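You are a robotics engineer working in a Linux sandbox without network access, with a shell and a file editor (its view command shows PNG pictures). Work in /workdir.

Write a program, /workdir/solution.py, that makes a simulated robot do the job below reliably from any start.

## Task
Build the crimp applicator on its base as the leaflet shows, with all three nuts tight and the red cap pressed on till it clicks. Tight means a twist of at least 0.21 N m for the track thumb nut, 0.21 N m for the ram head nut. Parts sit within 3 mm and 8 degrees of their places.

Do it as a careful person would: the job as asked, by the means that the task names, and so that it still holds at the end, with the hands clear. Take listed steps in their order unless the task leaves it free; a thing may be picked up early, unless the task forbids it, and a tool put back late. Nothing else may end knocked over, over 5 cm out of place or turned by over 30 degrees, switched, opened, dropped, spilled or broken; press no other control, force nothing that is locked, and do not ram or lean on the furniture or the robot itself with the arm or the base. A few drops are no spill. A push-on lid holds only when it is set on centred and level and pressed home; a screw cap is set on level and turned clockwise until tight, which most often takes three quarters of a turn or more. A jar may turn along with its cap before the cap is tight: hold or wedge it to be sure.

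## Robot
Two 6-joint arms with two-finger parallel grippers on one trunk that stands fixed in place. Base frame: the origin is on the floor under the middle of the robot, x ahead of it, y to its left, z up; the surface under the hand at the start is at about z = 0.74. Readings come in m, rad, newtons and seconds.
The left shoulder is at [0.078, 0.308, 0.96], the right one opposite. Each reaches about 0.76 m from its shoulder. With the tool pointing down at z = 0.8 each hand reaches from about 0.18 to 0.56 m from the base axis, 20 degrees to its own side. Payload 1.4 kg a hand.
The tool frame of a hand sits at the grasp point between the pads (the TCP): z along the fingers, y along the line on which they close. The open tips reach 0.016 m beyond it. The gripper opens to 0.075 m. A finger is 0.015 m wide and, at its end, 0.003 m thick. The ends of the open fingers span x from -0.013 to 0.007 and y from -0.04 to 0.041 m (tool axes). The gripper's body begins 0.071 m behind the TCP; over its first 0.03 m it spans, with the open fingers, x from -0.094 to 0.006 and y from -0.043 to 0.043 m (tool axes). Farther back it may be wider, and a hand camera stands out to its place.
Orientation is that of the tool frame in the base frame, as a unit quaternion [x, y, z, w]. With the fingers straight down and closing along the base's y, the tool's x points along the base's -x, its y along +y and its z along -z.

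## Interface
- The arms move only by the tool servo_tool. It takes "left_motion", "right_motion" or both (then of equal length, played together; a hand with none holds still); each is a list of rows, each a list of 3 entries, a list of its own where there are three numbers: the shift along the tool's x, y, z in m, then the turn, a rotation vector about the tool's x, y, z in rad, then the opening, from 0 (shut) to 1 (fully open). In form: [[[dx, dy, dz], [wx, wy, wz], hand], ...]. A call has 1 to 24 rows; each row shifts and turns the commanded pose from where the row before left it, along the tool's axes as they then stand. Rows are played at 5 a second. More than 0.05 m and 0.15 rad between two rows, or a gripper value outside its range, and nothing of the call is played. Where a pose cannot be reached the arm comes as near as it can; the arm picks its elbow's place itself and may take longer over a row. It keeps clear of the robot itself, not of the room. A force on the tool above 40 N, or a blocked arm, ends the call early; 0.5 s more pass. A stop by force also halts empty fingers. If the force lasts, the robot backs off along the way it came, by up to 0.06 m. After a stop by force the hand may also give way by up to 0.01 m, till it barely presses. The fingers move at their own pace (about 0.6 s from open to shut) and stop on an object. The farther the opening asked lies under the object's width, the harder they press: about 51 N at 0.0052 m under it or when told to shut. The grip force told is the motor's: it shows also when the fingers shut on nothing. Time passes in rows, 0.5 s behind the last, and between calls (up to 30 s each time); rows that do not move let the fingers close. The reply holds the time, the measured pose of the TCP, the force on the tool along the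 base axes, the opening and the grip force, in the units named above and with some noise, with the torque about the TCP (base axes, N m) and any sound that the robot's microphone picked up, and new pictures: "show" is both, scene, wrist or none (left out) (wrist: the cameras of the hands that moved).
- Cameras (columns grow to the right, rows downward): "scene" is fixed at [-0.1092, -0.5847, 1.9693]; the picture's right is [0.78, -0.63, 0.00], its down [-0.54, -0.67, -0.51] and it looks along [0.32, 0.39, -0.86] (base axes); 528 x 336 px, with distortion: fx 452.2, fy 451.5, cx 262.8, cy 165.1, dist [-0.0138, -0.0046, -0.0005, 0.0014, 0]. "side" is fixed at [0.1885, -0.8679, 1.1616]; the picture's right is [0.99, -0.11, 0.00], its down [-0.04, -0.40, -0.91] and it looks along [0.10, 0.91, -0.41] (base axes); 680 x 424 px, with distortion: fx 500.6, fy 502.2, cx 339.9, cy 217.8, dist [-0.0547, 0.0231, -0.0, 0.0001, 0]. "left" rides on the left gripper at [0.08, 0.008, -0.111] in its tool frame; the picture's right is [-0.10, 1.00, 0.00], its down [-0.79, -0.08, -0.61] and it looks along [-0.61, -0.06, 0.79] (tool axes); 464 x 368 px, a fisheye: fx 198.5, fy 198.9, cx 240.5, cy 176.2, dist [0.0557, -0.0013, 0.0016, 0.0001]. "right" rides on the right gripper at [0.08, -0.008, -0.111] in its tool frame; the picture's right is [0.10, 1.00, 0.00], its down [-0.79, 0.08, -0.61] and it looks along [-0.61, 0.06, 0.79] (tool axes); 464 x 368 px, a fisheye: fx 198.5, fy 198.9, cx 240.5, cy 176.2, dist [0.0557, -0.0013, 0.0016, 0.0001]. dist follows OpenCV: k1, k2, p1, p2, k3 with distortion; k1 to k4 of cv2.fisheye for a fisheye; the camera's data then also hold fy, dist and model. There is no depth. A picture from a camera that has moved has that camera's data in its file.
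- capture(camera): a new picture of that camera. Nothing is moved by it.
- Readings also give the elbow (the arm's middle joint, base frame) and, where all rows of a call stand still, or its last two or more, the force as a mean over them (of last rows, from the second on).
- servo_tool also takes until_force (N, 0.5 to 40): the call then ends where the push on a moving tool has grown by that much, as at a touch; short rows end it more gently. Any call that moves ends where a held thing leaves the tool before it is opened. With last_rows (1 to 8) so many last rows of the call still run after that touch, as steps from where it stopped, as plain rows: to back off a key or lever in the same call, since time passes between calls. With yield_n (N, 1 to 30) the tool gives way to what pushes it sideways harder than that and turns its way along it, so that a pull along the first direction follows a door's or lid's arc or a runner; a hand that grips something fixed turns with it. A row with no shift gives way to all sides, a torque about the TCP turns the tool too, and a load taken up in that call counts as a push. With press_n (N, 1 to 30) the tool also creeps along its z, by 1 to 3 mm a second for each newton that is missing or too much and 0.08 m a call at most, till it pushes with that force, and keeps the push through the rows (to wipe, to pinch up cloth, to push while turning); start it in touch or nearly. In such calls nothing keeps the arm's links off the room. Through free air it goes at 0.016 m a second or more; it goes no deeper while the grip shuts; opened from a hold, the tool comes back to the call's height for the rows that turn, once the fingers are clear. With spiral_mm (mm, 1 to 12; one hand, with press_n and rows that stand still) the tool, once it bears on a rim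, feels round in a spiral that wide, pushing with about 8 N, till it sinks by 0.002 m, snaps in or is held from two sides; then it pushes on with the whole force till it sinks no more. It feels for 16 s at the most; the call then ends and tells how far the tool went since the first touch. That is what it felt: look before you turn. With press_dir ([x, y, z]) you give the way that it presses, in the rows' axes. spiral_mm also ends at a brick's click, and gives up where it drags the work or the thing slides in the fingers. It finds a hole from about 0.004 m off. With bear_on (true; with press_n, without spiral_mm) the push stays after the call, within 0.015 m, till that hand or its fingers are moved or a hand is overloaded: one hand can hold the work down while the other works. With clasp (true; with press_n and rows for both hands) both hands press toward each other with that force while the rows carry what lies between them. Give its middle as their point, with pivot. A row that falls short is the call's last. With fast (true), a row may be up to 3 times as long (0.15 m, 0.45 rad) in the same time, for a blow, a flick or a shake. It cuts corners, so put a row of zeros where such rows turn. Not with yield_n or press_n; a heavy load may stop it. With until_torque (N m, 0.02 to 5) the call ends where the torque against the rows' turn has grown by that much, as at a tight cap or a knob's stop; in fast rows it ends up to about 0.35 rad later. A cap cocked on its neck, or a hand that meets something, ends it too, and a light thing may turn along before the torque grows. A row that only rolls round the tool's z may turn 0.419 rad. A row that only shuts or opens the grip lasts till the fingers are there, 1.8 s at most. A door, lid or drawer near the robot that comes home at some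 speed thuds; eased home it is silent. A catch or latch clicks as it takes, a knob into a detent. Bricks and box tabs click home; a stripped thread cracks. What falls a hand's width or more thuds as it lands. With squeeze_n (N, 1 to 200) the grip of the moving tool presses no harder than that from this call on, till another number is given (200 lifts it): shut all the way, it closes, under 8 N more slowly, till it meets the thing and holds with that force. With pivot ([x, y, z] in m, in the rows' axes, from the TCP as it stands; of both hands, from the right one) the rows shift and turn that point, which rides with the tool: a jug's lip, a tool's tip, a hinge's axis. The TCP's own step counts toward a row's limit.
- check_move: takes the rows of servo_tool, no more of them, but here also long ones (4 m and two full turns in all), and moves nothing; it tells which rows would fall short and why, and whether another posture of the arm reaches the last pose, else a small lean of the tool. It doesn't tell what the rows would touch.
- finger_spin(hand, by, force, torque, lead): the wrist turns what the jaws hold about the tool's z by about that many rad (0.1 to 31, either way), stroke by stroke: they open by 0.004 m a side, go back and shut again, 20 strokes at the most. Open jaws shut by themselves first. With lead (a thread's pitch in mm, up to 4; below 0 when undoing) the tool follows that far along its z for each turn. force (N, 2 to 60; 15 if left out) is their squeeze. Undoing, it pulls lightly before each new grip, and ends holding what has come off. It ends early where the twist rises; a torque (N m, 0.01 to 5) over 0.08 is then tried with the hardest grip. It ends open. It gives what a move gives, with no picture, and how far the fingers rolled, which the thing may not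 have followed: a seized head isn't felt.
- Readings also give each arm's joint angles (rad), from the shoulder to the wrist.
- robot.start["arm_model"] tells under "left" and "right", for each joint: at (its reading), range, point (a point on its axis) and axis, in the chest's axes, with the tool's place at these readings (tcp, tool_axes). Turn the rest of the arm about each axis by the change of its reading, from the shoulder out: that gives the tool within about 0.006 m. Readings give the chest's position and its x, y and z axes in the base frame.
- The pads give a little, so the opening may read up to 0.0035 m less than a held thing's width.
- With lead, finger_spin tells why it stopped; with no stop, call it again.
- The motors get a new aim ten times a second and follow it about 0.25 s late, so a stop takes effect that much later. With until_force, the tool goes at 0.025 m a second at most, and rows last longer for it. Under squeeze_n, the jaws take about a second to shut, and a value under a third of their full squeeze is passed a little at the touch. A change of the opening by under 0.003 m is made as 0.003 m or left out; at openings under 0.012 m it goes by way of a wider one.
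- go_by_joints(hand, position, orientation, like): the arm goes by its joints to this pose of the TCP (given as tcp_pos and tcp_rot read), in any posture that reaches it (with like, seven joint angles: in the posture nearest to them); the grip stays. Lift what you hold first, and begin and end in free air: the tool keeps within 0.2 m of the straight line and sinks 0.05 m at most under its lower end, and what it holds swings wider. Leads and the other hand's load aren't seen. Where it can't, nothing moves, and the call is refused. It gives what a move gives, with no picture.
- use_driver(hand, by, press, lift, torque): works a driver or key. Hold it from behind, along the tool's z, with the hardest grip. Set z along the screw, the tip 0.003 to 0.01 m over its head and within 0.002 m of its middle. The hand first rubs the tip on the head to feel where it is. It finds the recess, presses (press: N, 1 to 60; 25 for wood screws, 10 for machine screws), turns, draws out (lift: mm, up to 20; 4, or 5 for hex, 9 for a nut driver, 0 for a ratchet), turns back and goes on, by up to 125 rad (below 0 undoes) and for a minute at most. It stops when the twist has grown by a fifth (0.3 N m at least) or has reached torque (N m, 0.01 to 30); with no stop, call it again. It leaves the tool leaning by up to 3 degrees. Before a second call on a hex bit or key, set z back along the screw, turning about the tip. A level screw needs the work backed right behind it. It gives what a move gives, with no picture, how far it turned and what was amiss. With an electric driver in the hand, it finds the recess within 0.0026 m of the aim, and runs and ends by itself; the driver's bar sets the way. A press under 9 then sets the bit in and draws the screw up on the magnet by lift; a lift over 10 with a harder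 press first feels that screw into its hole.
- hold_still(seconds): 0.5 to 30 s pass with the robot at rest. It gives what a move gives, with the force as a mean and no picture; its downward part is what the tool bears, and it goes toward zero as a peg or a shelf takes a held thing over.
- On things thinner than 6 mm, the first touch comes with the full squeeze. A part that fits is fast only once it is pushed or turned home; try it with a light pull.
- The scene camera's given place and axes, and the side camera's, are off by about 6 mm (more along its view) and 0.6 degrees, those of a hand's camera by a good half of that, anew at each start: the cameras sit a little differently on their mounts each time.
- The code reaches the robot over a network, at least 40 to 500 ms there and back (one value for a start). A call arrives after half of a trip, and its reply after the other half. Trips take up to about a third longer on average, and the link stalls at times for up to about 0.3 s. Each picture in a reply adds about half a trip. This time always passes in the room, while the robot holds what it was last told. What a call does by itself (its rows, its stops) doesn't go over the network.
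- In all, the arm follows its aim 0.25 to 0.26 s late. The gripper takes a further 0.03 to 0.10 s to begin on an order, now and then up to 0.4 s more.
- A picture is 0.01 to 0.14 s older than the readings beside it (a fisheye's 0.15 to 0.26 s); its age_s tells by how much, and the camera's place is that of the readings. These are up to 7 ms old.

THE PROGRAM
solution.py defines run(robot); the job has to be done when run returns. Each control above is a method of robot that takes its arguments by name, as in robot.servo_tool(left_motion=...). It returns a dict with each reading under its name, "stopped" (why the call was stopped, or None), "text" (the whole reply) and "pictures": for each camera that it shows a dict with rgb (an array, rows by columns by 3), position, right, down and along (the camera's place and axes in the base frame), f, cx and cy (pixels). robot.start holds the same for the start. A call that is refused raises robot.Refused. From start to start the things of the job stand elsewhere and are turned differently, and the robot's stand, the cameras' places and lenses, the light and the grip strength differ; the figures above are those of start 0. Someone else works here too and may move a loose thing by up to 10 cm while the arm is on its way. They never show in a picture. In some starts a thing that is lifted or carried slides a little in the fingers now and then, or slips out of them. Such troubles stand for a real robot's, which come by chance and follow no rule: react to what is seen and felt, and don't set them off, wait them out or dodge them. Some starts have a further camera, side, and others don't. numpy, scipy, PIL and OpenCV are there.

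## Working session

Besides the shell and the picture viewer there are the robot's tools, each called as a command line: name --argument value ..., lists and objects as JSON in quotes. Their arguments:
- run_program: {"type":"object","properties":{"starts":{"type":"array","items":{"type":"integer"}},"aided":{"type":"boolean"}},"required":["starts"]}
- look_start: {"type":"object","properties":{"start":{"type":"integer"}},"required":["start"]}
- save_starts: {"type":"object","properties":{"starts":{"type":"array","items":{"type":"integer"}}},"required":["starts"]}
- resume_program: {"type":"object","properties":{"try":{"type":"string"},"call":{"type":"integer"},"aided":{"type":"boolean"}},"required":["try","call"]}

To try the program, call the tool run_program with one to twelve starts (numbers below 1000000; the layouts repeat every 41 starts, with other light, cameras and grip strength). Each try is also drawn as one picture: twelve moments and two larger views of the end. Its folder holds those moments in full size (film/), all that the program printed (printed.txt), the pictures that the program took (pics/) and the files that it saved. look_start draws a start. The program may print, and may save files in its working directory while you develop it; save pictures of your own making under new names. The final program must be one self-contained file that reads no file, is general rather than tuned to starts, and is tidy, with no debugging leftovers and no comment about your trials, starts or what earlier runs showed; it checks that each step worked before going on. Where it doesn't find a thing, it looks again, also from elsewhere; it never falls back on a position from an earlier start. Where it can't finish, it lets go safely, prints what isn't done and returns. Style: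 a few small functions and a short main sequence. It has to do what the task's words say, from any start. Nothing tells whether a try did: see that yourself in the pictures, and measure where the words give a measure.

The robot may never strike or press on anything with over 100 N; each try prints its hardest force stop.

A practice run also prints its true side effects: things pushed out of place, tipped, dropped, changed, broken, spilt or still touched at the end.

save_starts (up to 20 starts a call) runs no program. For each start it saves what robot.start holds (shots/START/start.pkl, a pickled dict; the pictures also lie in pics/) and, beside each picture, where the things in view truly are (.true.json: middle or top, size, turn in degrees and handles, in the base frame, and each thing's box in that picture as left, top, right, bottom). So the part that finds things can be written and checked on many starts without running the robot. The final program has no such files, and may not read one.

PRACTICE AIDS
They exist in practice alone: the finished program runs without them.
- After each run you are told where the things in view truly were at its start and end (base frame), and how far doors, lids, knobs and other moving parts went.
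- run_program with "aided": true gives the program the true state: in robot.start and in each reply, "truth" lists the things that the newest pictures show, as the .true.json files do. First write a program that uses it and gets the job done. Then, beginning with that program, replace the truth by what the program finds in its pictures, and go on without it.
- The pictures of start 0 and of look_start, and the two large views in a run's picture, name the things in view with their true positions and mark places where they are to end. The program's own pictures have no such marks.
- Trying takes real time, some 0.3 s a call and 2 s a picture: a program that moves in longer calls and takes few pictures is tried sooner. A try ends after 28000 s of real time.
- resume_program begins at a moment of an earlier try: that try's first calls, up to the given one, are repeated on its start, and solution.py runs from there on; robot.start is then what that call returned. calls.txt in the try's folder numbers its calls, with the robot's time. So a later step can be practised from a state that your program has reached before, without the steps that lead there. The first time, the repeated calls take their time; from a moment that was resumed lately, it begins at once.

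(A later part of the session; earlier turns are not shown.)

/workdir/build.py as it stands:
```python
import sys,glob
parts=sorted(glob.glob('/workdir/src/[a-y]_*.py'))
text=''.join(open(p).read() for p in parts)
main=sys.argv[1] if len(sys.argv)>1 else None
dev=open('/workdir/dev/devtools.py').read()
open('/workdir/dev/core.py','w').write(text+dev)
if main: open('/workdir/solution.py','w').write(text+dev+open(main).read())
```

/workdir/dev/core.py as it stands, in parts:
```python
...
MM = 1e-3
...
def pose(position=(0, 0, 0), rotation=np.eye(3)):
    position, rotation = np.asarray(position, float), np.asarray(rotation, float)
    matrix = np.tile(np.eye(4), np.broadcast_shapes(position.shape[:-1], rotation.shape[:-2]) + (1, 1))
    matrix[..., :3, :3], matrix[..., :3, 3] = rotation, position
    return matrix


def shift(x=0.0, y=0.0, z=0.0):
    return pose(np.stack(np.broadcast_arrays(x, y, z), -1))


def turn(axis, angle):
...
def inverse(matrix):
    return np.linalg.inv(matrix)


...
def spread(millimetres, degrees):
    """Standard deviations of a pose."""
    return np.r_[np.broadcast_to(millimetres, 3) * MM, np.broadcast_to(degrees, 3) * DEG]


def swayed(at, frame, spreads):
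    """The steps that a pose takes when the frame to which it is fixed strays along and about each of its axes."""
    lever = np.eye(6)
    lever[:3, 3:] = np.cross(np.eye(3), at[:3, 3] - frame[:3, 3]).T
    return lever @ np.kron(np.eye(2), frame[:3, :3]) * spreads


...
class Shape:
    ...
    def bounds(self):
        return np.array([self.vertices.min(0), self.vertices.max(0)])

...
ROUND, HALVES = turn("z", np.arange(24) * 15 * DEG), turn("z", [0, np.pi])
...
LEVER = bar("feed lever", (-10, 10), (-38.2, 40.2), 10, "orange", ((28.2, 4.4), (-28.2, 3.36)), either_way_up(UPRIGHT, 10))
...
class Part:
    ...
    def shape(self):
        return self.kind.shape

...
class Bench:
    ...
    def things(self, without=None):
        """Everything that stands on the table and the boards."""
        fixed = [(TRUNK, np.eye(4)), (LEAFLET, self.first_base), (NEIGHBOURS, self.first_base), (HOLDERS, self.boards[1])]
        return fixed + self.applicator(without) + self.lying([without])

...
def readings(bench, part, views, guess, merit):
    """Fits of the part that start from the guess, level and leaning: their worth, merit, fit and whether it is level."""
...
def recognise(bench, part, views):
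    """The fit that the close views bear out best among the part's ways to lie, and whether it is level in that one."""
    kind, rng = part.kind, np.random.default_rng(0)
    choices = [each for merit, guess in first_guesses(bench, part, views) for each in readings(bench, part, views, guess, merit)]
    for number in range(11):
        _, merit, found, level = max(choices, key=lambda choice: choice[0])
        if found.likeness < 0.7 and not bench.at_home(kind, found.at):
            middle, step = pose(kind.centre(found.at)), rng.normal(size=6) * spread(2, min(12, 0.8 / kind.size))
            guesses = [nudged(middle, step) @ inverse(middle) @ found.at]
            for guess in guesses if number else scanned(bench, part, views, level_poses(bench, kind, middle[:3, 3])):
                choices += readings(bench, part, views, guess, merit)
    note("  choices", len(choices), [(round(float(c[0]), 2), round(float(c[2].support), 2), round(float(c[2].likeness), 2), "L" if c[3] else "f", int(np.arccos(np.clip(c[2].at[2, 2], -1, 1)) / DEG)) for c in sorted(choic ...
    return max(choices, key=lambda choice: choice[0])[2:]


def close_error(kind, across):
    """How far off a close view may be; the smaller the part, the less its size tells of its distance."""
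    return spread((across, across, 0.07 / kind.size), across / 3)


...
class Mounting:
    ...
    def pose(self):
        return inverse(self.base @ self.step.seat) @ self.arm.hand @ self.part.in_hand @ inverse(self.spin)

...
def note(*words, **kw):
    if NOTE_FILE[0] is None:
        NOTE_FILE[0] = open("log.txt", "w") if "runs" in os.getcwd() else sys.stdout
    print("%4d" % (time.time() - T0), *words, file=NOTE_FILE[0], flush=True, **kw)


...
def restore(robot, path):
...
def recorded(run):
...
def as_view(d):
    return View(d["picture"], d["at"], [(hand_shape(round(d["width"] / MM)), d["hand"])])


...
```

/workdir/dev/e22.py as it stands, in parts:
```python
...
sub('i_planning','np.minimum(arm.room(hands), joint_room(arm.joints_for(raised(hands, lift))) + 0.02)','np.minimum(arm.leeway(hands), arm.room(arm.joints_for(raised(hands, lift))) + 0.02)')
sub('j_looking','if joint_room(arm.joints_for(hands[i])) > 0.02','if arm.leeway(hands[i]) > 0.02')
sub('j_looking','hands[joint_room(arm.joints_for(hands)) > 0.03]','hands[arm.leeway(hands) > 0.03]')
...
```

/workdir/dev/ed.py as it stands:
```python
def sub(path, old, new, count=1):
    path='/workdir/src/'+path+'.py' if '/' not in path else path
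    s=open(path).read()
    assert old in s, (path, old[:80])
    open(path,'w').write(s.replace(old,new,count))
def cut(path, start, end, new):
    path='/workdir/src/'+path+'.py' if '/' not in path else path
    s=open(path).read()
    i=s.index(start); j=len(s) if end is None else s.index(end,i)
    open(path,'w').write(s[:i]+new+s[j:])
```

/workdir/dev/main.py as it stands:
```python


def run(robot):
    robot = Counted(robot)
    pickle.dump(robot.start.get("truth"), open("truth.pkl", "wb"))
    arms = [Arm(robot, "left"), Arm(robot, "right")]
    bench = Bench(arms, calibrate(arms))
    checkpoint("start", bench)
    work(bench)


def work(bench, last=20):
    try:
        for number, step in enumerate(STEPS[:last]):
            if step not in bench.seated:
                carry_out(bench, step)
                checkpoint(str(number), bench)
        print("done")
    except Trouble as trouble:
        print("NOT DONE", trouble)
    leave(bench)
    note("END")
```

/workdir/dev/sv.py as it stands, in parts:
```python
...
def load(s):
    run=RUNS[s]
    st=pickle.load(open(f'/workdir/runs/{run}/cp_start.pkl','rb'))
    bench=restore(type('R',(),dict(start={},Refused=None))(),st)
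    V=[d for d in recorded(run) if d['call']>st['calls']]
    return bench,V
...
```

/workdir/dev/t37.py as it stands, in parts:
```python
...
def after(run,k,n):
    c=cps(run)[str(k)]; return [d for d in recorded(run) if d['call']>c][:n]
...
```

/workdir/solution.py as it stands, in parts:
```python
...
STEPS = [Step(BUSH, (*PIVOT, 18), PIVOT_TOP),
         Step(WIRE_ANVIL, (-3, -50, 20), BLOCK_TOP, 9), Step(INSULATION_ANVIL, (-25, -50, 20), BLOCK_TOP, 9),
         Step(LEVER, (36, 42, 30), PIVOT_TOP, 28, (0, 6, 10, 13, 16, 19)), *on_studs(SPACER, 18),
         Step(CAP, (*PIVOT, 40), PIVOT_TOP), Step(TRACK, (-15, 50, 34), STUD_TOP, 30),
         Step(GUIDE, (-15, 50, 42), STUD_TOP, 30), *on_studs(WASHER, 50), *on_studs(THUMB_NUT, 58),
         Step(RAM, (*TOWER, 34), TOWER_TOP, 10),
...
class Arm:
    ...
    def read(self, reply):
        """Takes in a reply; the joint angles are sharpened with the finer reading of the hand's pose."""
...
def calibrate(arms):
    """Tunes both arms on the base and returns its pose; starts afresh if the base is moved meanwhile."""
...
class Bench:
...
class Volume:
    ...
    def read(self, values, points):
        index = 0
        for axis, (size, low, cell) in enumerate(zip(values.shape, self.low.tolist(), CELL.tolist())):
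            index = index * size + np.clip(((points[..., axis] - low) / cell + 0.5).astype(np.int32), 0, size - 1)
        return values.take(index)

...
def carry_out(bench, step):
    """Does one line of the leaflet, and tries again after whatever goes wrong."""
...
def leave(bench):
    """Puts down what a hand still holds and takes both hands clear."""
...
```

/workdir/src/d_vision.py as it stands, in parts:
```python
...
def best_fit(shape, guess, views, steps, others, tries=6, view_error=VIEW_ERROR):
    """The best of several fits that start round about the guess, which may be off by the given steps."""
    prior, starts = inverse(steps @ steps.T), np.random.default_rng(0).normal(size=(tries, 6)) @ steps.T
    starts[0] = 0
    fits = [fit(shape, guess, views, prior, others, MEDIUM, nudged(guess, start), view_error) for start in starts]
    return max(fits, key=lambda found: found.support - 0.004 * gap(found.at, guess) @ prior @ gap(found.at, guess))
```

```bash
cd /workdir/dev; cat t37.py; cat > t76.py <<'E'
from t37 import *
import glob,sys
FLIP=shift(y=1*MM)@turn('z',np.pi)@shift(y=-1*MM)
for run in sorted(glob.glob('/workdir/runs/05[158]_*')):
    name=run.split('/')[-1]
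    try: b=restore(Rb,run+'/cp_2.pkl')
    except Exception: continue
    c0=pickle.load(open(run+'/cp_2.pkl','rb'))['calls']
    ds=[d for d in recorded(name) if d['call']>c0]
    k=next(i for i,d in enumerate(ds) if d['load'])
    part=next(p for p in b.loose if p.kind is LEVER)
    at=ds[k]['hand']@ds[k]['load'][1]
    t=[t for d in ds[k-3:k+1] for t in d['truth'] if t['name']=='feed lever'][0]
    a=np.degrees(np.arctan2(at[1,1],at[0,1]))
    if not int(round(((a-t['yaw']+90)%360-90)/180)): at=at@FLIP
    views=[as_view(d) for d in ds[k-3:k-1]]; hover=as_view(ds[k-1]); held=as_view(ds[k])
    row=[]
    for guess in (at,at@FLIP):
        r=max(readings(b,part,views,guess,0),key=lambda c:c[0])
        part.at=r[2].at; part.level=r[3]
        steps = swayed(part.at, pose(part.centre), spread((2, 2, 1), (0.3, 0.3, 2)))
        f=best_fit(part.shape, part.at, [hover], steps, b.things(part), 6, close_error(part.kind, 0.3))
        g=best_fit(part.shape, f.at, [held], steps, b.things(part), 6, close_error(part.kind, 0.3))
        row.append([r[2].support,r[2].likeness,r[2].merit,f.support,f.likeness,f.merit,g.merit])
    print(name, np.array(row[0]), np.array(row[0])-row[1])
E
OMP_NUM_THREADS=1 python t76.py; grep -n "merit" -B3 -A3 ../src/d_vision.py | head -60
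```

```text
import sys; sys.path.insert(0,'/workdir/dev')
import core
from core import *
class Rb: start=pickle.load(open('/workdir/shots/37/start.pkl','rb')); Refused=Exception
def cps(run): return {l.split()[2]:int(l.split()[3]) for l in open(f'/workdir/runs/{run}/log.txt') if 'CHECKPOINT' in l}
def after(run,k,n):
    c=cps(run)[str(k)]; return [d for d in recorded(run) if d['call']>c][:n]
if __name__=='__main__':
    run='045_start26'; bench=restore(Rb,f'runs/{run}/cp_18.pkl'); part=bench.loose[0]
    R=after(run,18,17); views=[as_view(d) for d in R[:2]]
    t=time.time(); f,level=recognise(bench,part,views); print(time.time()-t,f.support,f.likeness,level,carry(inverse(bench.base),part.kind.centre(f.at)))
    ims=[closeup(v,part.kind.centre(f.at),0.03,[(part.shape,f.at)],300) for v in views]
    locate(bench,[as_view(d) for d in R[3:]],[part],0.34); note_parts(bench)
    part.at,part.level=f.at,level
    try: plan(bench,part,STEPS[19])
    except Trouble as e: print(e)
    save('v/a.png',np.hstack(ims))
    for run,k in (('045_start30',2),('045_start33',1)):
        bench=restore(Rb,f'runs/{run}/cp_{k}.pkl'); step=STEPS[k+1]; part=[p for p in bench.loose if p.kind is step.kind][0]
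        views=[as_view(d) for d in after(run,k,2)]
        f,level=recognise(bench,part,views); part.at,part.level=f.at,level
        t=time.time(); plan(bench,part,step); print(time.time()-t)
051_start65 [0.75 0.91 1.66 0.71 0.87 1.58 1.61] [0.15 0.1  0.26 0.15 0.05 0.2  0.25]
051_start69 [0.6  0.87 1.47 0.57 0.85 1.41 1.33] [0.1  0.09 0.19 0.11 0.08 0.19 0.2 ]
051_start70 [0.75 0.91 1.66 0.74 0.89 1.62 1.64] [0.13 0.11 0.24 0.13 0.09 0.21 0.28]
051_start72 [0.75 0.91 1.66 0.68 0.89 1.56 1.53] [0.1  0.1  0.2  0.08 0.08 0.16 0.25]
051_start76 [0.75 0.89 1.64 0.71 0.85 1.57 1.59] [0.12 0.09 0.21 0.14 0.08 0.22 0.35]
051_start77 [0.69 0.87 1.56 0.71 0.88 1.59 1.57] [0.1  0.1  0.2  0.08 0.1  0.17 0.29]
051_start79 [0.75 0.88 1.63 0.67 0.88 1.55 1.53] [0.14 0.09 0.24 0.11 0.07 0.18 0.28]
051_start80 [0.62 0.85 1.48 0.64 0.86 1.5  1.36] [0.09 0.08 0.17 0.12 0.05 0.16 0.28]
055_start102 [0.59 0.83 1.41 0.64 0.82 1.46 1.42] [0.08 0.06 0.14 0.05 0.06 0.11 0.2 ]
055_start103 [0.76 0.86 1.62 0.68 0.86 1.54 1.31] [0.1  0.09 0.19 0.09 0.04 0.13 0.23]
055_start124 [0.82 0.91 1.73 0.7  0.9  1.6  1.61] [0.14 0.09 0.23 0.13 0.1  0.22 0.33]
055_start127 [0.79 0.88 1.66 0.74 0.88 1.62 1.57] [0.14 0.1  0.24 0.14 0.1  0.24 0.3 ]
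055_start132 [0.79 0.9  1.69 0.69 0.88 1.58 1.29] [0.15 0.11 0.26 0.14 0.08 0.22 0.14]
055_start133 [0.73 0.89 1.62 0.71 0.9  1.61 1.64] [0.13 0.09 0.22 0.15 0.1  0.25 0.33]
055_start143 [0.61 0.85 1.45 0.72 0.89 1.6  1.47] [0.07 0.06 0.13 0.14 0.1  0.25 0.29]
055_start144 [0.76 0.86 1.63 0.7  0.89 1.59 1.42] [0.12 0.11 0.23 0.09 0.05 0.14 0.22]
055_start86 [0.76 0.89 1.65 0.77 0.89 1.65 1.62] [0.13 0.09 0.21 0.13 0.1  0.22 0.29]
058_start150 [0.7  0.91 1.61 0.77 0.91 1.68 1.57] [0.11 0.1  0.21 0.16 0.11 0.27 0.34]
058_start152 [0.59 0.86 1.45 0.67 0.84 1.51 1.39] [0.09 0.1  0.19 0.08 0.09 0.16 0.26]
058_start154 [0.75 0.92 1.67 0.8  0.91 1.71 1.6 ] [0.14 0.1  0.24 0.14 0.1  0.24 0.3 ]
058_start156 [0.74 0.9  1.64 0.67 0.88 1.55 1.49] [0.14 0.1  0.23 0.11 0.06 0.17 0.22]
058_start158 [0.74 0.89 1.63 0.71 0.88 1.59 1.53] [0.12 0.09 0.21 0.14 0.08 0.22 0.32]
058_start160 [0.72 0.9  1.62 0.73 0.9  1.64 1.6 ] [0.13 0.09 0.22 0.14 0.11 0.25 0.32]
058_start162 [0.6  0.84 1.43 0.56 0.84 1.4  1.32] [0.1  0.06 0.15 0.12 0.05 0.17 0.28]
058_start164 [0.72 0.91 1.62 0.71 0.9  1.61 1.59] [0.12 0.09 0.21 0.14 0.12 0.26 0.36]
058_start174 [0.62 0.86 1.48 0.64 0.88 1.52 1.56] [0.1  0.09 0.19 0.11 0.09 0.2  0.29]
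058_start96 [0.71 0.84 1.55 0.62 0.88 1.5  1.53] [0.1  0.08 0.18 0.1  0.07 0.16 0.25]
95-        profile = sample(self.image, grid).mean(2)
96-        slope, offsets = norm(profile[:, 2:] - profile[:, :-2]) / np.sqrt(3), offsets[1:-1]
97-        inner = slope[:, 1:-1]
98:        merit = ((inner >= slope[:, 2:]) & (inner > slope[:, :-2])) * np.minimum(inner, 12 + 0.2 * inner)
99:        merit = merit * np.exp(-0.5 * (offsets[1:-1] / (0.7 * reach)) ** 2)
100:        rows, best = np.arange(len(points)), merit.argmax(1) + 1
101-        before, peak, after = slope[rows, best - 1], slope[rows, best], slope[rows, best + 1]
102:        found = merit.max(1) > 0
103-        ways = found * (offsets[best] + 0.25 * (before - after) / np.minimum(before - 2 * peak + after, -1e-6))
104-        return pixels, normals, ways, found * peak ** 2 / (peak ** 2 + 36) / (1 + (ways / (0.25 * reach)) ** 2)
105-
--
159-    count: int
160-
161-    @property
162:    def merit(self):
163-        return self.support + self.likeness
164-
165-
```

```bash
cd /workdir/dev; cat > e27.py <<'E'
from ed import *
sub('j_looking','''    note("  choices", len(choices)''','''    _, merit, found, _ = max(choices, key=lambda choice: choice[0])
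    middle = pose(kind.shape.bounds.mean(0))
    choices += readings(bench, part, views, found.at @ middle @ HALVES[1] @ inverse(middle), merit)  # end for end
    note("  choices", len(choices)''')
E
python e27.py; cd ..; python build.py dev/main.py; cd dev; cat > t77.py <<'E'
from t37 import *
for name in ('058_start162','055_start102','058_start154'):
    b=restore(Rb,f'/workdir/runs/{name}/cp_2.pkl'); ds=after(name,2,2)
    part=next(p for p in b.loose if p.kind is LEVER)
    f,l=recognise(b,part,[as_view(d) for d in ds])
    t=[t for d in ds for t in d['truth'] if t['name']=='feed lever'][0]
    print(name, np.degrees(np.arctan2(f.at[1,1],f.at[0,1]))-t['yaw'])
E
OMP_NUM_THREADS=1 python t77.py; cd ..; cat src/h_finding.py | sed -n 1,245p
```

```text
   1   choices 8 [(1.47, 0.59, 0.84, 'f', 10), (1.34, 0.5, 0.78, 'f', 10), (1.17, 0.35, 0.68, 'f', 8), (1.0, 0.34, 0.57, 'f', 7)]
058_start162 179.78187089451743
   2   choices 8 [(1.44, 0.59, 0.83, 'f', 25), (1.31, 0.5, 0.77, 'f', 25), (0.75, 0.16, 0.35, 'L', 0), (0.69, 0.15, 0.37, 'f', 9)]
055_start102 179.87184211850757
   3   choices 8 [(1.99, 0.75, 0.92, 'L', 0), (1.96, 0.75, 0.92, 'L', 0), (1.77, 0.75, 0.92, 'f', 0), (1.76, 0.61, 0.83, 'L', 0)]
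058_start154 -179.80719145934205


# ---------------------------------------------------------------- finding the boards and the loose parts

SURVEY_ERROR = spread(1.2, 0.4)
CELL = np.array([1.6, 1.6, 3.0]) * MM
# Colours beside the boards', as logarithms of red to green, blue to green and green; and how far they stray.
SHADES = np.array([(1, -1, 0), (0, -1, 1), (0, 1, 0)], np.float32).T
TABLE_SHADE = np.array([-0.09, 0.07, -0.24])
COLOURS = {"gold": ((0.19, -0.8, -0.1), (0.1, 0.35, 0.8)), "orange": ((0.44, -0.48, -0.4), (0.15, 0.2, 0.7)),
           "red": ((0.95, 0.05, -0.9), (0.35, 0.18, 0.7)), "black": ((0.02, 0, -1.1), (0.07, 0.07, 0.42)),
           "silver": ((-0.013, 0.04, 0), (0.03, 0.022, 0.55))}


def find_board(views, board, usual, others):
    low, high = usual[:2, 3] - 0.27, usual[:2, 3] + 0.27
    fits = [fit(board, guess, views, spread((8, 8, 0.1), (0.05, 0.05, 3)), others, WIDE, view_error=SURVEY_ERROR)
            for guess in patches(views, board, (1, 0, 0), low, high)[:3]]
    return max(fits, key=lambda found: found.support)


def floor_heights(bench, points):
    """How high over the table the boards, the base's plate or the applicator's broad tops are under these points."""
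    heights = np.zeros(points.shape[:-1])
    for shape, at in bench.floor()[1:] + bench.applicator():
        local = carry(inverse(at), points)[..., :2]
        for low, high in ((corners.min(0), corners.max(0)) for corners in shape.corners if np.ptp(corners, axis=0)[:2].min() > 15 * MM):
            top = at[2, 3] + high[2] - TABLE_Z
            over = ((local > low[:2]) & (local < high[:2])).all(-1) & ((points[..., 2] > TABLE_Z + top) | (top < 19 * MM))
            heights = np.maximum(heights, over * top)
    return heights


class Evidence:
    """A view with, for each pixel, how far it sees and how like each of the colours it is."""

    def __init__(self, bench, view, screens):
        self.view, self.depths = view, view.depths(screens)
        shades = np.log(cv2.GaussianBlur(view.image, (0, 0), 0.7) + 3) @ SHADES
        shades -= self.colour_cast(bench, shades)
        likenesses = [np.exp(-0.5 * norm((shades - mean) / stray) ** 3) for mean, stray in COLOURS.values()]
        self.colours = np.rint(255 * np.dstack(likenesses)).astype(np.uint8)

    def colour_cast(self, bench, shades):
        spots = carry(bench.first_base, np.mgrid[-0.21:0.15:0.008, -0.44:0.44:0.008, 0:1].reshape(3, -1).T)
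        heights = floor_heights(bench, spots)
        pixels, weights = self.weigh((spots + heights[:, None] * UP)[None])
        seen = (weights[0] > 0.2 * weights.max()) & (heights < 10 * MM)
        return np.median(sample(shades, pixels)[0][seen] - (heights[seen, None] == 0) * TABLE_SHADE, 0) if seen.any() else 0

    def weigh(self, points):
        pixels, distances = self.view.project(points), norm(points - self.view.eye)
        return pixels, (sample(self.depths, pixels) > distances) * np.minimum(0.3 / distances, 1.3) ** 3


class Volume:
    """What the views agree on at each point of a box over the table: colours and level edges."""

    def __init__(self, bench, evidence, low, high, top=0.0):
        self.low, size = low, np.ceil((high - low) / CELL).astype(int)
        self.spots = low + np.moveaxis(np.indices((*size[:2], 1)), 0, -1)[:, :, 0] * CELL
        self.floor = TABLE_Z + floor_heights(bench, self.spots + top * UP)
        self.edges, colours = np.zeros(size, np.complex64), np.zeros((len(COLOURS), *size), np.uint8)
        for layer in range(size[2]):
            self.edges[..., layer], colours[..., layer] = self.layer(evidence, self.spots + layer * CELL * UP)
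        self.colours = dict(zip(COLOURS, colours))

    def layer(self, evidence, points):
        edges, weights = np.zeros(points.shape[:2], np.complex64), np.full(points.shape[:2], 0.5, np.float32)
        colours = np.zeros((*points.shape[:2], len(COLOURS)), np.float32)
        for each in evidence:
            ends = np.maximum((each.view.eye - self.low + [[-0.3], [0.3]]) / CELL, 0).astype(int)
            window = slice(*ends[:, 0]), slice(*ends[:, 1])
            if points[window].size:
                pixels, weight = each.weigh(points[window])
                weight, flat = cv2.erode(weight.astype(np.float32), np.ones((3, 3))), sample(each.view.image, pixels)
                slopes = (cv2.Sobel(flat, -1, 0, 1) + 1j * cv2.Sobel(flat, -1, 1, 0)) / 8
                strength = norm(slopes) + 1e-3
                edges[window] -= weight * (slopes ** 2).sum(-1) / (strength * (strength + 12))
                colours[window] += weight[..., None] * sample(each.colours, pixels)
                weights[window] += weight
        edges /= weights
        return edges - gaussian_filter(edges, 3), np.rint(np.moveaxis(colours, -1, 0) / weights)

    def read(self, values, points):
        index = 0
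        for axis, (size, low, cell) in enumerate(zip(values.shape, self.low.tolist(), CELL.tolist())):
            index = index * size + np.clip(((points[..., axis] - low) / cell + 0.5).astype(np.int32), 0, size - 1)
        return values.take(index)

    def merits(self, look, poses):
        """How well each pose explains the pictures: the colour inside the part but not round it, and its edges."""
        merits = []
        for some in np.array_split(poses.astype(np.float32), 1 + len(poses) // 1000):
            ways = (some[:, 0, :3] - 1j * some[:, 1, :3]) @ look.tangents.T
            edges = (self.read(self.edges, carry(some, look.edges)) * ways ** 2).real.mean(1)
            merits.append(self.read(self.colours[look.colour], carry(some, look.points)) @ look.signs / 255 + 1.5 * edges)
        return np.concatenate(merits)

    def dropped(self, look, poses):
        """The poses, lowered or raised till the part touches what is under it."""
        feet = carry(poses, look.feet)
        return raised(poses, (self.read(self.floor, feet) - feet[..., 2]).max(1))


@dataclass
class Look:
    """How a part shows from above, as points in its own frame."""
    colour: str
    points: np.ndarray  # just inside and just outside it
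    signs: np.ndarray
    edges: np.ndarray
    tangents: np.ndarray
    feet: np.ndarray


@lru_cache(None)
def look_of(kind, way):
    """The look of a part that lies in one of its ways, or, with None, of what stands out of its holder."""
    shape, rng = kind.shape, np.random.default_rng(0)
    up = (UPRIGHT if way is None else kind.ways[way])[2, :3]
    bottom, sky = (shape.vertices @ up).min(), shape.bounds.mean(0) + up
    standing = way is None or kind.stands(way)
    low, high = (0.45 * shape.bounds[1, 2], 1) if standing else (bottom + 2 * MM, bottom + 45 * MM)
    points = rng.uniform(shape.bounds[0] - 5 * MM, shape.bounds[1] + 5 * MM, (20000, 3))
    points = points[(points @ up > low) & (points @ up < high)]
    depths = np.min([(points @ planes[:, :3].T + planes[:, 3]).max(1) for planes, colour in zip(shape.planes, shape.colours) if colour], 0)
    inside = points[(depths < -0.7 * MM) & (depths > -3 * MM)][:70]
    outside = points[(depths > 2 * MM) & (depths < 4.5 * MM) & ~hidden(sky, points, shape.planes)][:80]
    edges, tangents = shape.outline(sky)
    shown = ~hidden(sky, edges, shape.planes) & (np.abs(tangents @ up) < 0.7) & (edges @ up > low) & (edges @ up < high)
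    shown = rng.permutation(np.flatnonzero(shown))[:70]
    feet = shape.probes[np.argsort(shape.probes @ up)[:len(shape.probes) // 2]]
    signs = np.r_[np.full(len(inside), 1 / len(inside)), np.full(len(outside), -1 / len(outside))]
    arrays = np.vstack([inside, outside]), signs, edges[shown], tangents[shown], feet[::1 + len(feet) // 60]
    return Look(shape.colours[0], *[array.astype(np.float32) for array in arrays])


def rough_poses(volume, kind, way, allowed, count):
    """The best level poses of a part that lies so, well apart from each other."""
    look, lying = look_of(kind, way), kind.resting(np.zeros(3), kind.ways[way])
    stride, low, high = (1, 0.037, 0.08) if kind.stands(way) else (1 + int(kind.size / 0.035), -0.003, 0.033)
    heights = volume.low[2] + CELL[2] * np.arange(volume.edges.shape[2]) - volume.floor[..., None]
    inside = carry(lying, look.points[look.signs > 0])
    heart = inside[norm(inside - inside.mean(0)).argmin()] * [1, 1, 0]
    coloured = allowed & ((volume.colours[look.colour] > 90) & (heights > low) & (heights < high)).any(2)
    spots = volume.spots[::stride, ::stride][coloured[::stride, ::stride]]
    merits, poses = [], []
    for yaw in [0] if kind.is_round and abs(lying[2, 2]) > 0.9 else np.arange(0, 360, 22.5 / stride ** 0.8) * DEG:
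        level = pose(spots) @ turn("z", yaw) @ pose(-heart) @ lying
        level = raised(level, volume.read(volume.floor, kind.centre(level)) - TABLE_Z)
        worths = volume.merits(look, level)
        best = np.argsort(-worths)[:800]
        poses.append(level[best])
        merits.append(worths[best])
    poses, chosen = np.vstack(poses)[np.argsort(-np.concatenate(merits))], []
    marks = kind.centre(poses) if kind.size < 0.07 else carry(poses, kind.shape.bounds).reshape(-1, 6) / 2
    while len(poses) and len(chosen) < count:
        chosen.append(poses[0])
        apart = norm(marks - marks[0]) > 12 * MM
        poses, marks = poses[apart], marks[apart]
    return chosen


def polished(volume, kind, way, at):
    """The merit of the best pose round about, in which the part may also lean, and that pose."""
    look, rng, middle = look_of(kind, way), np.random.default_rng(0), pose(kind.shape.bounds.mean(0))
    across, brood, rounds, shrink = (3.5, 30, 8, 0.8) if kind is RAM else (2.5, 12, 5, 0.7)
    doubt = spread((across, across, 0), np.array([1, 1, 0.7]) * min(18, 1.0 / kind.size))
    steps = rng.normal(size=(42 * brood, 6)) * doubt
    for number in range(rounds):
        steps[30::3, 3:5] = 0
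        leaning = nudged(nudged(at @ middle, steps * [1, 1, 1, 0, 0, 1]), steps * [0, 0, 0, 1, 1, 0])
        poses = volume.dropped(look, leaning @ inverse(middle))
        merits = volume.merits(look, poses)
        best = np.argsort(15 * kind.centre(poses)[:, 2] - merits)[:25]
        steps = np.tile(steps[best], (brood, 1))
        steps[25:] += rng.normal(size=steps[25:].shape) * doubt * 0.5 * shrink ** number
    return merits[best[0]], poses[best[0]]


def candidates(bench, evidence, volume, kind, allowed, count):
    """Merits and poses in which the views may show a part of this kind."""
    found = [polished(volume, kind, way, at) for way in range(len(kind.ways))
             for at in rough_poses(volume, kind, way, allowed, count * (1 + (kind is RAM)))]
    home = bench.boards[1] @ HOMES[kind] if kind in HOMES else None
    if home is not None and volume.read(allowed, kind.centre(home)):
        corners = carry(home, kind.shape.vertices)
        tall = Volume(bench, evidence, corners.min(0) - 15 * MM, corners.max(0) + 15 * MM)
        about = nudged(home, np.random.default_rng(0).normal(size=(200, 6)) * spread((1.5, 1.5, 0.5), 0.5))
        found.append((tall.merits(look_of(kind, None), about).max() + 0.15, home))
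    return found


def hypotheses(bench, views, parts, radius, count, top=0.0):
    """Merits, kinds and poses for the parts, within the radius of where they were thought to be, on tops so high at most."""
    screens = bench.applicator() + [(HOLDERS, bench.boards[1])] + bench.lying(parts)
    evidence = [Evidence(bench, view, screens) for view in views]
    centres, margin = np.array([part.centre for part in parts]), radius + max(part.kind.size for part in parts) / 2 + 8 * MM
    height = 0.084 if any(part.kind.stands(-1) for part in parts) else 0.054
    table = bench.first_base[:3, 3] + [(-0.29, -0.64, 0), (0.2, 0.62, height + top)]
    volume = Volume(bench, evidence, *np.clip([centres.min(0) - margin - UP, centres.max(0) + margin + UP], *table), top)
    local, found = carry(inverse(bench.first_base), volume.spots), []
    for kind in dict.fromkeys(part.kind for part in parts):
        near = np.any([norm((volume.spots - part.centre)[..., :2]) < radius + kind.size / 8 for part in parts if part.kind is kind], 0)
        allowed = near & (local[..., 0] > -0.258) & (local[..., 0] < 0.165) & (local[..., 1] > -0.53)
        for merit, at in candidates(bench, evidence, volume, kind, allowed, count):
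            others = [thing for thing in screens if thing[0] is not HOLDERS or not bench.at_home(kind, at)]
            if merit > 0.25 and not any(clash((kind.shape, at), thing, bool(top) or thing[0] is BASE) for thing in others):
                found.append((merit, kind, at))
    return sorted(found, key=lambda each: -each[0])


def clash(first, second, may_stack=False):
    """Whether much of one thing would be inside the other, or just over or under it."""
    for (shape, at), (other, other_at) in ((first, second), (second, first)):
        points = carry(at, shape.filling)
        depths = [other.distances(carry(inverse(other_at), points + lift * MM * UP)) for lift in ((0,) if may_stack else (-7, 0, 7))]
        if np.mean(np.min(depths, 0) < -0.5 * MM) > 0.25:
            return True
    return False


def locate(bench, views, parts, radius):
    """Gives the parts the places that together explain the views best, and their merits; 0 where there is none."""
    found = hypotheses(bench, views, parts, radius, 5) if parts else []
    for part in parts:
        part.merit = 0
    if not found:
        return
    merits, kinds, poses = zip(*found)
    rows = [[each is kind for each in kinds] for kind in set(kinds)]
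    limits = [sum(part.kind is kind for part in parts) for kind in set(kinds)]
    for i, j in itertools.combinations(range(len(found)), 2):
        near = norm(kinds[i].centre(poses[i]) - kinds[j].centre(poses[j])) < (kinds[i].size + kinds[j].size) / 2
        if near and clash((kinds[i].shape, poses[i]), (kinds[j].shape, poses[j])):
            rows.append(np.isin(np.arange(len(found)), (i, j)))
            limits.append(1)
    worths = np.array([merit ** 2 * kind.size ** 0.5 * 0.65 ** bench.times_missed(kind, at) for merit, kind, at in found])
    chosen = milp(-worths, integrality=np.ones(len(found)), bounds=(0, 1), constraints=(np.array(rows, float), 0, limits)).x > 0.5
    for merit, kind, at in itertools.compress(found, chosen):
        part = min((part for part in parts if part.kind is kind and not part.merit), key=lambda part: norm(part.centre - kind.centre(at)))
        part.at, part.merit = at, merit
        part.rivals = [(worth, there) for worth, other, there in found
                       if other is kind and there is not at and norm(kind.centre(there) - part.centre) < kind.size / 2][:5]
```

```bash
cd /workdir; cat src/i_planning.py
```

```text
# ---------------------------------------------------------------- choosing grasps, and where to set a part down between them

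TILTS = np.arange(48) * 7.5 * DEG
# Where on the pads a part is pinched: x and the way up from the tip, in mm, and the cost.
PAD_SPOTS = ((0.5, 1.5, 1.6), (0.5, 3.5, 0.5), (0, 6, 0), (3.7, 2, 2.6))
BACK_OFF = np.array([0, 8, 18, 32]) * MM
TAKING_SLACK, LEAVING_SLACK = 10 * MM, 5 * MM
REGRASP_COST, LEAN_COST, SLOP_COST, BLIND_COST = 4.0, 0.7, 1.5, 6.0


@lru_cache(None)
def grasps(kind):
    """The hand's poses on a part, their widths and costs; grasps that differ only in tilt follow each other."""
    hands, widths, costs = [], [], []
    for point, axis, width, own in kind.pinches:
        sides = [0] if len(kind.alike) > 1 and kind is not LEVER else [0, np.pi]
        for side, (x, depth, cost) in itertools.product(sides, PAD_SPOTS):
            frame = pose(np.array(point) * MM) @ turn("z", side + {"x": np.pi / 2, "y": 0}[axis]) @ FINGERS_DOWN
            poses = frame @ turn("y", TILTS) @ shift(-x * MM, 0, depth * MM - FINGER_TIP)
            cuts = clearance(hand_with_camera(round(width) + 8), poses, [(kind.shape, np.eye(4))]) < 2.4 * MM
            hands.append(poses)
            widths.append(np.full(len(poses), width * MM))
            costs.append(np.where(cuts, np.inf, cost + own))
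    return np.vstack(hands), np.concatenate(widths), np.concatenate(costs)


def posture_costs(arm, hands, lift):
    """How awkward it is for the arm to hold its hand like this, and higher by the lift; inf where it can't."""
    room = np.minimum(arm.leeway(hands), arm.room(arm.joints_for(raised(hands, lift))) + 0.02)
    lean = np.arccos(np.clip(-hands[:, 2, 2], -1, 1))
    return np.where(room > 0.04, 0.1 / np.maximum(room, 0.04) + (lean / (35 * DEG)) ** 2 + arm.wariness(hands), np.inf)


def blindness(hands, things):
    """How much the things hide from the camera what is between the fingers, there and a little way back."""
    targets = np.array([(8, y, 2) for y in (-9, 0, 9)] * 2) * MM
    eyes = CAMERA - np.repeat([0, BACK_OFF[-1]], 3)[:, None] * UP
    eyes, targets = (carry(hands, points).reshape(-1, 3) for points in (eyes, targets))
    return hidden(eyes, targets, placed_planes(things)).reshape(-1, 6).mean(1)


def squeeze_costs(hands, width, floor, things, lift):
    """How cramped it is for the hand to come and go there; inf where it does not fit."""
    shape = hand_with_camera(round(width / MM))
    costs = np.where(clearance(shape, hands, floor[1:], 4 * MM) > 0.7 * MM, 0.0, np.inf)
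    beside = np.full(len(hands), 9 * MM)
    for moved in [hands @ shift(z=-way) for way in BACK_OFF] + [raised(hands, lift * share) for share in (0.3, 1)]:
        some = np.flatnonzero(np.isfinite(costs) & (beside > -1.5 * MM))
        beside[some] = np.minimum(beside[some], clearance(shape, moved[some], things, 9 * MM))
    costs = np.where(beside > -1.5 * MM, costs + ((9 * MM - beside) / (4 * MM)) ** 2.5, np.inf)
    costs[np.isfinite(costs)] += BLIND_COST * blindness(hands[np.isfinite(costs)], things)
    return costs


def above(level, kind, at, slack):
    """For each grasp and each of the part's like poses: whether the hand points down and stays over the level."""
    holds, widths, own = grasps(kind)
    hands = at @ kind.alike @ holds[:, None]
    fine = np.isfinite(own)[:, None] & (hands[..., 2, 2] < -0.2)
    for width in np.unique(widths):
        some = fine & (widths == width)[:, None]
        heights = hands[some][:, 2, :3] @ hand_with_camera(round((width + slack) / MM)).vertices.T
        fine[some] = heights.min(1) + hands[some][:, 2, 3] > level + 0.7 * MM
    return fine


class Station:
    """A pose of a part, and what it costs each arm to hold it there by each grasp in each of its like poses."""

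    def __init__(self, bench, kind, at, things, slack, lift, fine=None):
        self.bench, self.kind, self.at, self.things, self.slack, self.lift = bench, kind, at, things, slack, lift
        self.rows = np.argwhere(above(TABLE_Z, kind, at, slack) if fine is None else fine)
        self.hands = at @ kind.alike[self.rows[:, 1]] @ grasps(kind)[0][self.rows[:, 0]]
        self.postures = np.array([posture_costs(arm, self.hands, lift) for arm in bench.arms])
        self.squeezes, self.checked = np.zeros(len(self.rows)), np.zeros(len(grasps(kind)[0]), bool)
        self.update()

    def update(self):
        self.costs = np.full((2, len(self.checked), len(self.kind.alike)), np.inf, np.float32)
        self.costs[:, self.rows[:, 0], self.rows[:, 1]] = self.postures + self.squeezes
        self.least = self.costs.min(2)

    def check(self, grasp):
        """Adds what the things round about cost to this grasp and its neighbours in tilt. Tells if that was news."""
        if self.checked[grasp]:
            return False
        family = np.arange(len(self.checked)) // 12 == grasp // 12
        some = family[self.rows[:, 0]] & np.isfinite(self.postures).any(0)
        width = grasps(self.kind)[1][grasp] + self.slack
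        self.squeezes[some] = squeeze_costs(self.hands[some], width, self.bench.floor(), self.things, self.lift)
        self.checked |= family
        self.update()
        return True

    def best(self):
        """The least cost of holding the part here, with the arm and the grasp that have it."""
        while True:
            costs = self.least + grasps(self.kind)[2]
            arm, grasp = np.unravel_index(costs.argmin(), costs.shape)
            if np.isinf(costs.min()) or not self.check(grasp):
                return costs.min(), arm, grasp

    def hand(self, arm, grasp):
        return self.at @ self.kind.alike[self.costs[arm, grasp].argmin()] @ grasps(self.kind)[0][grasp]


def free_spots(bench, part):
    """Level places with room round them: the best in the middle, on the left and on the right."""
    front = bench.first_base[0, 3] - 0.21
    spots = np.array([(x, y, TABLE_Z) for x in np.arange(front + 0.05, 0.5, 0.015) for y in np.arange(-0.42, 0.43, 0.015)])
    size = norm(np.ptp(part.shape.bounds, axis=0)) / 2
    level = np.ones(len(spots), bool)
    for board, at in bench.floor()[1:]:
        outside = (np.abs(carry(inverse(at), spots)[:, :2]) - board.bounds[1, :2]).max(1)
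        spots[outside < 0, 2] += BOARD_TOP * MM
        level &= np.abs(outside) > size + 12 * MM
    probes = np.vstack([carry(at, shape.probes) for shape, at in bench.things(part)[1:]])
    room = cKDTree(probes[probes[:, 2] < TABLE_Z + 0.08, :2]).query(spots[:, :2])[0] - size
    spots, room = spots[level & (room > 12 * MM)], room[level & (room > 12 * MM)]
    wishes = [(0.33, 0.0), (0.38, 0.23), (0.38, -0.23), (0.46, 0.33), (0.46, -0.33)]
    best = {(0.4 * norm(spots[:, :2] - wish) - np.minimum(room, 0.06)).argmin() for wish in wishes if len(spots)}
    return spots[sorted(best)]


def stopovers(bench, part):
    """The poses in which the part may be set down."""
    kind, things, stations = part.kind, bench.things(part), []
    for rest in kind.rests:
        level = abs(rest[2, 2]) > 0.9
        if kind.is_round and not level and part.at[2, 2] > 0.7:
            continue
        yaws = ROUND[:1] if kind.is_round and level else ROUND[:12] if level and kind.alike is HALVES else ROUND
        fine = above(0, kind, kind.resting(np.zeros(3), rest), TAKING_SLACK)
        for spot, yaw in itertools.product(free_spots(bench, part), yaws):
            stations.append(Station(bench, kind, kind.resting(spot, yaw @ rest), things, TAKING_SLACK, 30 * MM, fine))
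    return stations


@dataclass
class Move:
    """An arm takes a part by the hold and brings it to its seat with a spin, or else to a stopover."""
    arm: Arm
    hold: np.ndarray
    width: float
    slack: float
    spin: np.ndarray = None
    stopover: np.ndarray = None


def cheapest_chain(stations, own, direct):
    """The cheapest legs from the first station to the second, and their cost.

    A leg is (from, to, arm, grasp on taking, grasp on leaving). The two grasps differ where the part is let go
    of while it leans a little, to settle by itself.
    """
    least, slop = np.array([station.least for station in stations]), stations[0].kind.slop
    numbers, slops = np.arange(len(own)), np.arange(-slop, slop + 1)
    neighbours = numbers - numbers % len(TILTS) + (numbers + slops[:, None]) % len(TILTS)
    leavings = least[..., neighbours] + SLOP_COST * np.abs(slops)[:, None] + REGRASP_COST
    leavings[1] = np.where(slops[:, None] == 0, least[1][:, None], np.inf)
    to_go, legs, best_leavings = np.full(len(stations), np.inf), {}, leavings.min(2)
    to_go[1] = 0
    for first in [False] * 3 * (len(stations) > 2) + [True]:
        arrivals = best_leavings + to_go[:, None, None]
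        arrivals[:1 + (first and not direct)] = np.inf
        totals = least + arrivals.min(0) + own
        for start in np.flatnonzero((totals.min((1, 2)) < to_go - 1e-6) & ((np.arange(len(stations)) == 0) == first)):
            arm, grasp = divmod(totals[start].argmin(), len(own))
            end = arrivals[:, arm, grasp].argmin()
            legs[start] = start, end, arm, grasp, neighbours[leavings[end, arm, :, grasp].argmin(), grasp]
            to_go[start] = totals[start, arm, grasp]
    chain = [legs[0]] if 0 in legs else []
    while chain and chain[-1][1] != 1:
        chain.append(legs[chain[-1][1]])
    return chain, to_go[0]


def first_station(bench, part, things, slack=TAKING_SLACK):
    """The station where the part lies. One that leans too much for the fingers is taken as if it leaned less."""
    middle, twist, options = pose(part.centre), gap(levelled(bench, part.kind, part.at), part.at)[3:], []
    for share in (0,) if part.level else (0, 0.3, 0.6, 0.9):
        at = nudged(middle, share * np.r_[0, 0, 1.5 * MM, twist]) @ inverse(middle) @ part.at
        station = Station(bench, part.kind, at, things, slack, bench.lift(part))
        options.append((station.best()[0] + 12 * share, share, station))
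    return min(options, key=lambda option: option[0])[1:]


def checked_chain(bench, part, stations, own, direct):
    """The cheapest chain whose grasps have room; stopovers are added to the stations when they may pay."""
    while True:
        chain, cost = cheapest_chain(stations, own, direct)
        if any([stations[start].check(taking) | stations[end].check(leaving) for start, end, _, taking, leaving in chain]):
            continue
        if len(stations) > 2 or cost < REGRASP_COST + 3 or not (more := stopovers(bench, part)):
            return chain, cost
        stations += more


def best_move(bench, part, step, whim, slack):
    """The first move of the best way to get the part to its place, or None; the more whim, the likelier another way."""
    kind, things = part.kind, bench.things(part)
    _, widths, own = grasps(kind)
    own = own + whim * np.repeat(bench.dice.uniform(size=len(own) // 4), 4)
    part.at = kind.squared(part.at @ kind.alike[(part.at @ kind.alike)[:, 2, 2].round(3).argmax()])
    share, first = first_station(bench, part, things, slack)
    if np.isinf(first.best()[0]):
        return None
    stations, seat, best = [first, None], raised(bench.base @ step.seat, 2 * MM), (np.inf, None)
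    for angle, lean in zip(step.leans, step.leanings):
        if best[0] > angle * LEAN_COST + 3:
            stations[1] = Station(bench, kind, seat @ lean, things, LEAVING_SLACK, step.descent)
            chain, cost = checked_chain(bench, part, stations, own, not share)
            if cost + angle * LEAN_COST < best[0]:
                note("plan", kind.name, "share %.1f lean %d" % (share, angle), "%.1f" % cost, [(bench.arms[a].side, g // 192, g // 48 % 4, (g % 48 * 7.5 + 180) % 360 - 180, h - g, stations[e].at[:3, 3].round(2).tolist(), stations[e].at[2, :3].round(1).tolist()) for _, e, a, g, h in np.array(chain).tolist()])
                _, end, arm, taking, leaving = chain[0]
                hold = inverse(part.at) @ first.hand(arm, taking)
                move = Move(bench.arms[arm], hold, widths[taking], max(slack, LEAVING_SLACK))
                there = stations[end].hand(arm, leaving) @ inverse(hold)
                if end == 1:
                    move.spin = inverse(seat) @ there
                else:
                    move.stopover = raised(there, kind.lowest(stations[end].at) - kind.lowest(there))
                best = cost + angle * LEAN_COST, move
    return best[1]


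def plan(bench, part, step, whim=0):
    """The best move; for a part that is hemmed in, with the fingers barely open or even brushing what is beside it."""
    for slack in (TAKING_SLACK, LEAVING_SLACK, 1 * MM):
        if move := best_move(bench, part, step, whim, slack):
            return move
    raise Trouble(f"no grasp takes the {part.kind.name} to its place")


def handiest(bench, arm, poses, slack, lift):
    """The number of the pose to which the arm can best bring the part as it holds it, or None."""
    hands = poses @ inverse(arm.load.in_hand)
    costs = posture_costs(arm, hands, lift)
    costs[carry(hands, hand_with_camera(round((arm.width + slack) / MM)).vertices)[..., 2].min(1) < TABLE_Z - MM] = np.inf
    some = np.argsort(costs)[:min(np.isfinite(costs).sum(), 60)]
    costs = costs[some] + squeeze_costs(hands[some], arm.width + slack, bench.floor()[:1], bench.things(), lift)
    return some[costs.argmin()] if np.isfinite(costs).any() else None
```

```bash
cd /workdir; python -c "import pyflakes" 2>&1; cat > src/z_run.py <<'E'


def run(robot):
    arms, bench, to_do = [Arm(robot, "left"), Arm(robot, "right")], None, list(STEPS)
    try:
        bench = Bench(arms, calibrate(arms))
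        while to_do:
            carry_out(bench, to_do[0])
            to_do.pop(0)
        print("The applicator is built: the cap has clicked and the three nuts are tight.")
    except Trouble as trouble:
        print(f"Stopped, as {trouble}. Not done: {', '.join(step.kind.name for step in to_do)}.")
    if bench:
        leave(bench)
E
cat > final.py <<'E'
"""Writes the tidy solution.py: the sources without their debugging calls."""
import ast, glob, sys, builtins
DEBUG = {"note", "show", "record", "note_parts", "held_truth"}
text = "".join(open(p).read() for p in sorted(glob.glob("/workdir/src/[a-z]_*.py")))

def is_debug(node):
    if isinstance(node, ast.Expr):
        call = node.value.body if isinstance(node.value, ast.IfExp) else node.value
        return isinstance(call, ast.Call) and isinstance(call.func, ast.Name) and call.func.id in DEBUG
    return isinstance(node, (ast.If, ast.For)) and not node.orelse and all(map(is_debug, node.body))

drop = {n for node in ast.walk(ast.parse(text)) if is_debug(node) for n in range(node.lineno, node.end_lineno + 1)}
text = "".join(line for n, line in enumerate(text.splitlines(True), 1) if n not in drop)
tree = ast.parse(text)
open(sys.argv[1] if len(sys.argv) > 1 else "/workdir/solution.py", "w").write(text)
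loads = [n.id for n in ast.walk(tree) if isinstance(n, ast.Name) and isinstance(n.ctx, ast.Load)]
attrs = {n.attr for n in ast.walk(tree) if isinstance(n, ast.Attribute) and isinstance(n.ctx, ast.Load)}
stores = {n.id for n in ast.walk(tree) if isinstance(n, ast.Name) and isinstance(n.ctx, ast.Store)}
defs = {n.name for n in ast.walk(tree) if isinstance(n, (ast.FunctionDef, ast.ClassDef))}
imports = {(a.asname or a.name) for n in ast.walk(tree) if isinstance(n, (ast.Import, ast.ImportFrom)) for a in n.names}
args = {n.arg for n in ast.walk(tree) if isinstance(n, ast.arg)} | {n.name for n in ast.walk(tree) if isinstance(n, ast.ExceptHandler)}
print("lines", text.count("\n"), "longest", max(map(len, text.splitlines())))
print("undefined", set(loads) - stores - defs - imports - args - set(dir(builtins)))
print("never used", (stores | defs | imports) - set(loads) - attrs - {"_", "run", "__init__"})
print("attributes never read", {n.attr for n in ast.walk(tree) if isinstance(n, ast.Attribute) and isinstance(n.ctx, ast.Store)} - attrs)
for f in ast.walk(tree):
    if isinstance(f, ast.FunctionDef):
        names = [n for n in ast.walk(f) if isinstance(n, ast.Name)]
        unused = ({n.id for n in names if isinstance(n.ctx, ast.Store)} | {a.arg for a in f.args.args}) - {n.id for n in names if isinstance(n.ctx, ast.Load)} - {"_", "self"}
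        if unused: print("  unused in", f.name, unused)
E
python final.py /tmp/f.py; awk 'length>130' /tmp/f.py | wc -l;  awk 'length>140' /tmp/f.py | wc -l
```

```text
Traceback (most recent call last):
  File "<string>", line 1, in <module>
    import pyflakes
ModuleNotFoundError: No module named 'pyflakes'
lines 2710 longest 146
undefined set()
never used {'FINE', 'field'}
attributes never read set()
  unused in weight_levers {'sign'}
  unused in locate {'merits'}
  unused in recognise {'level'}
22
5
```

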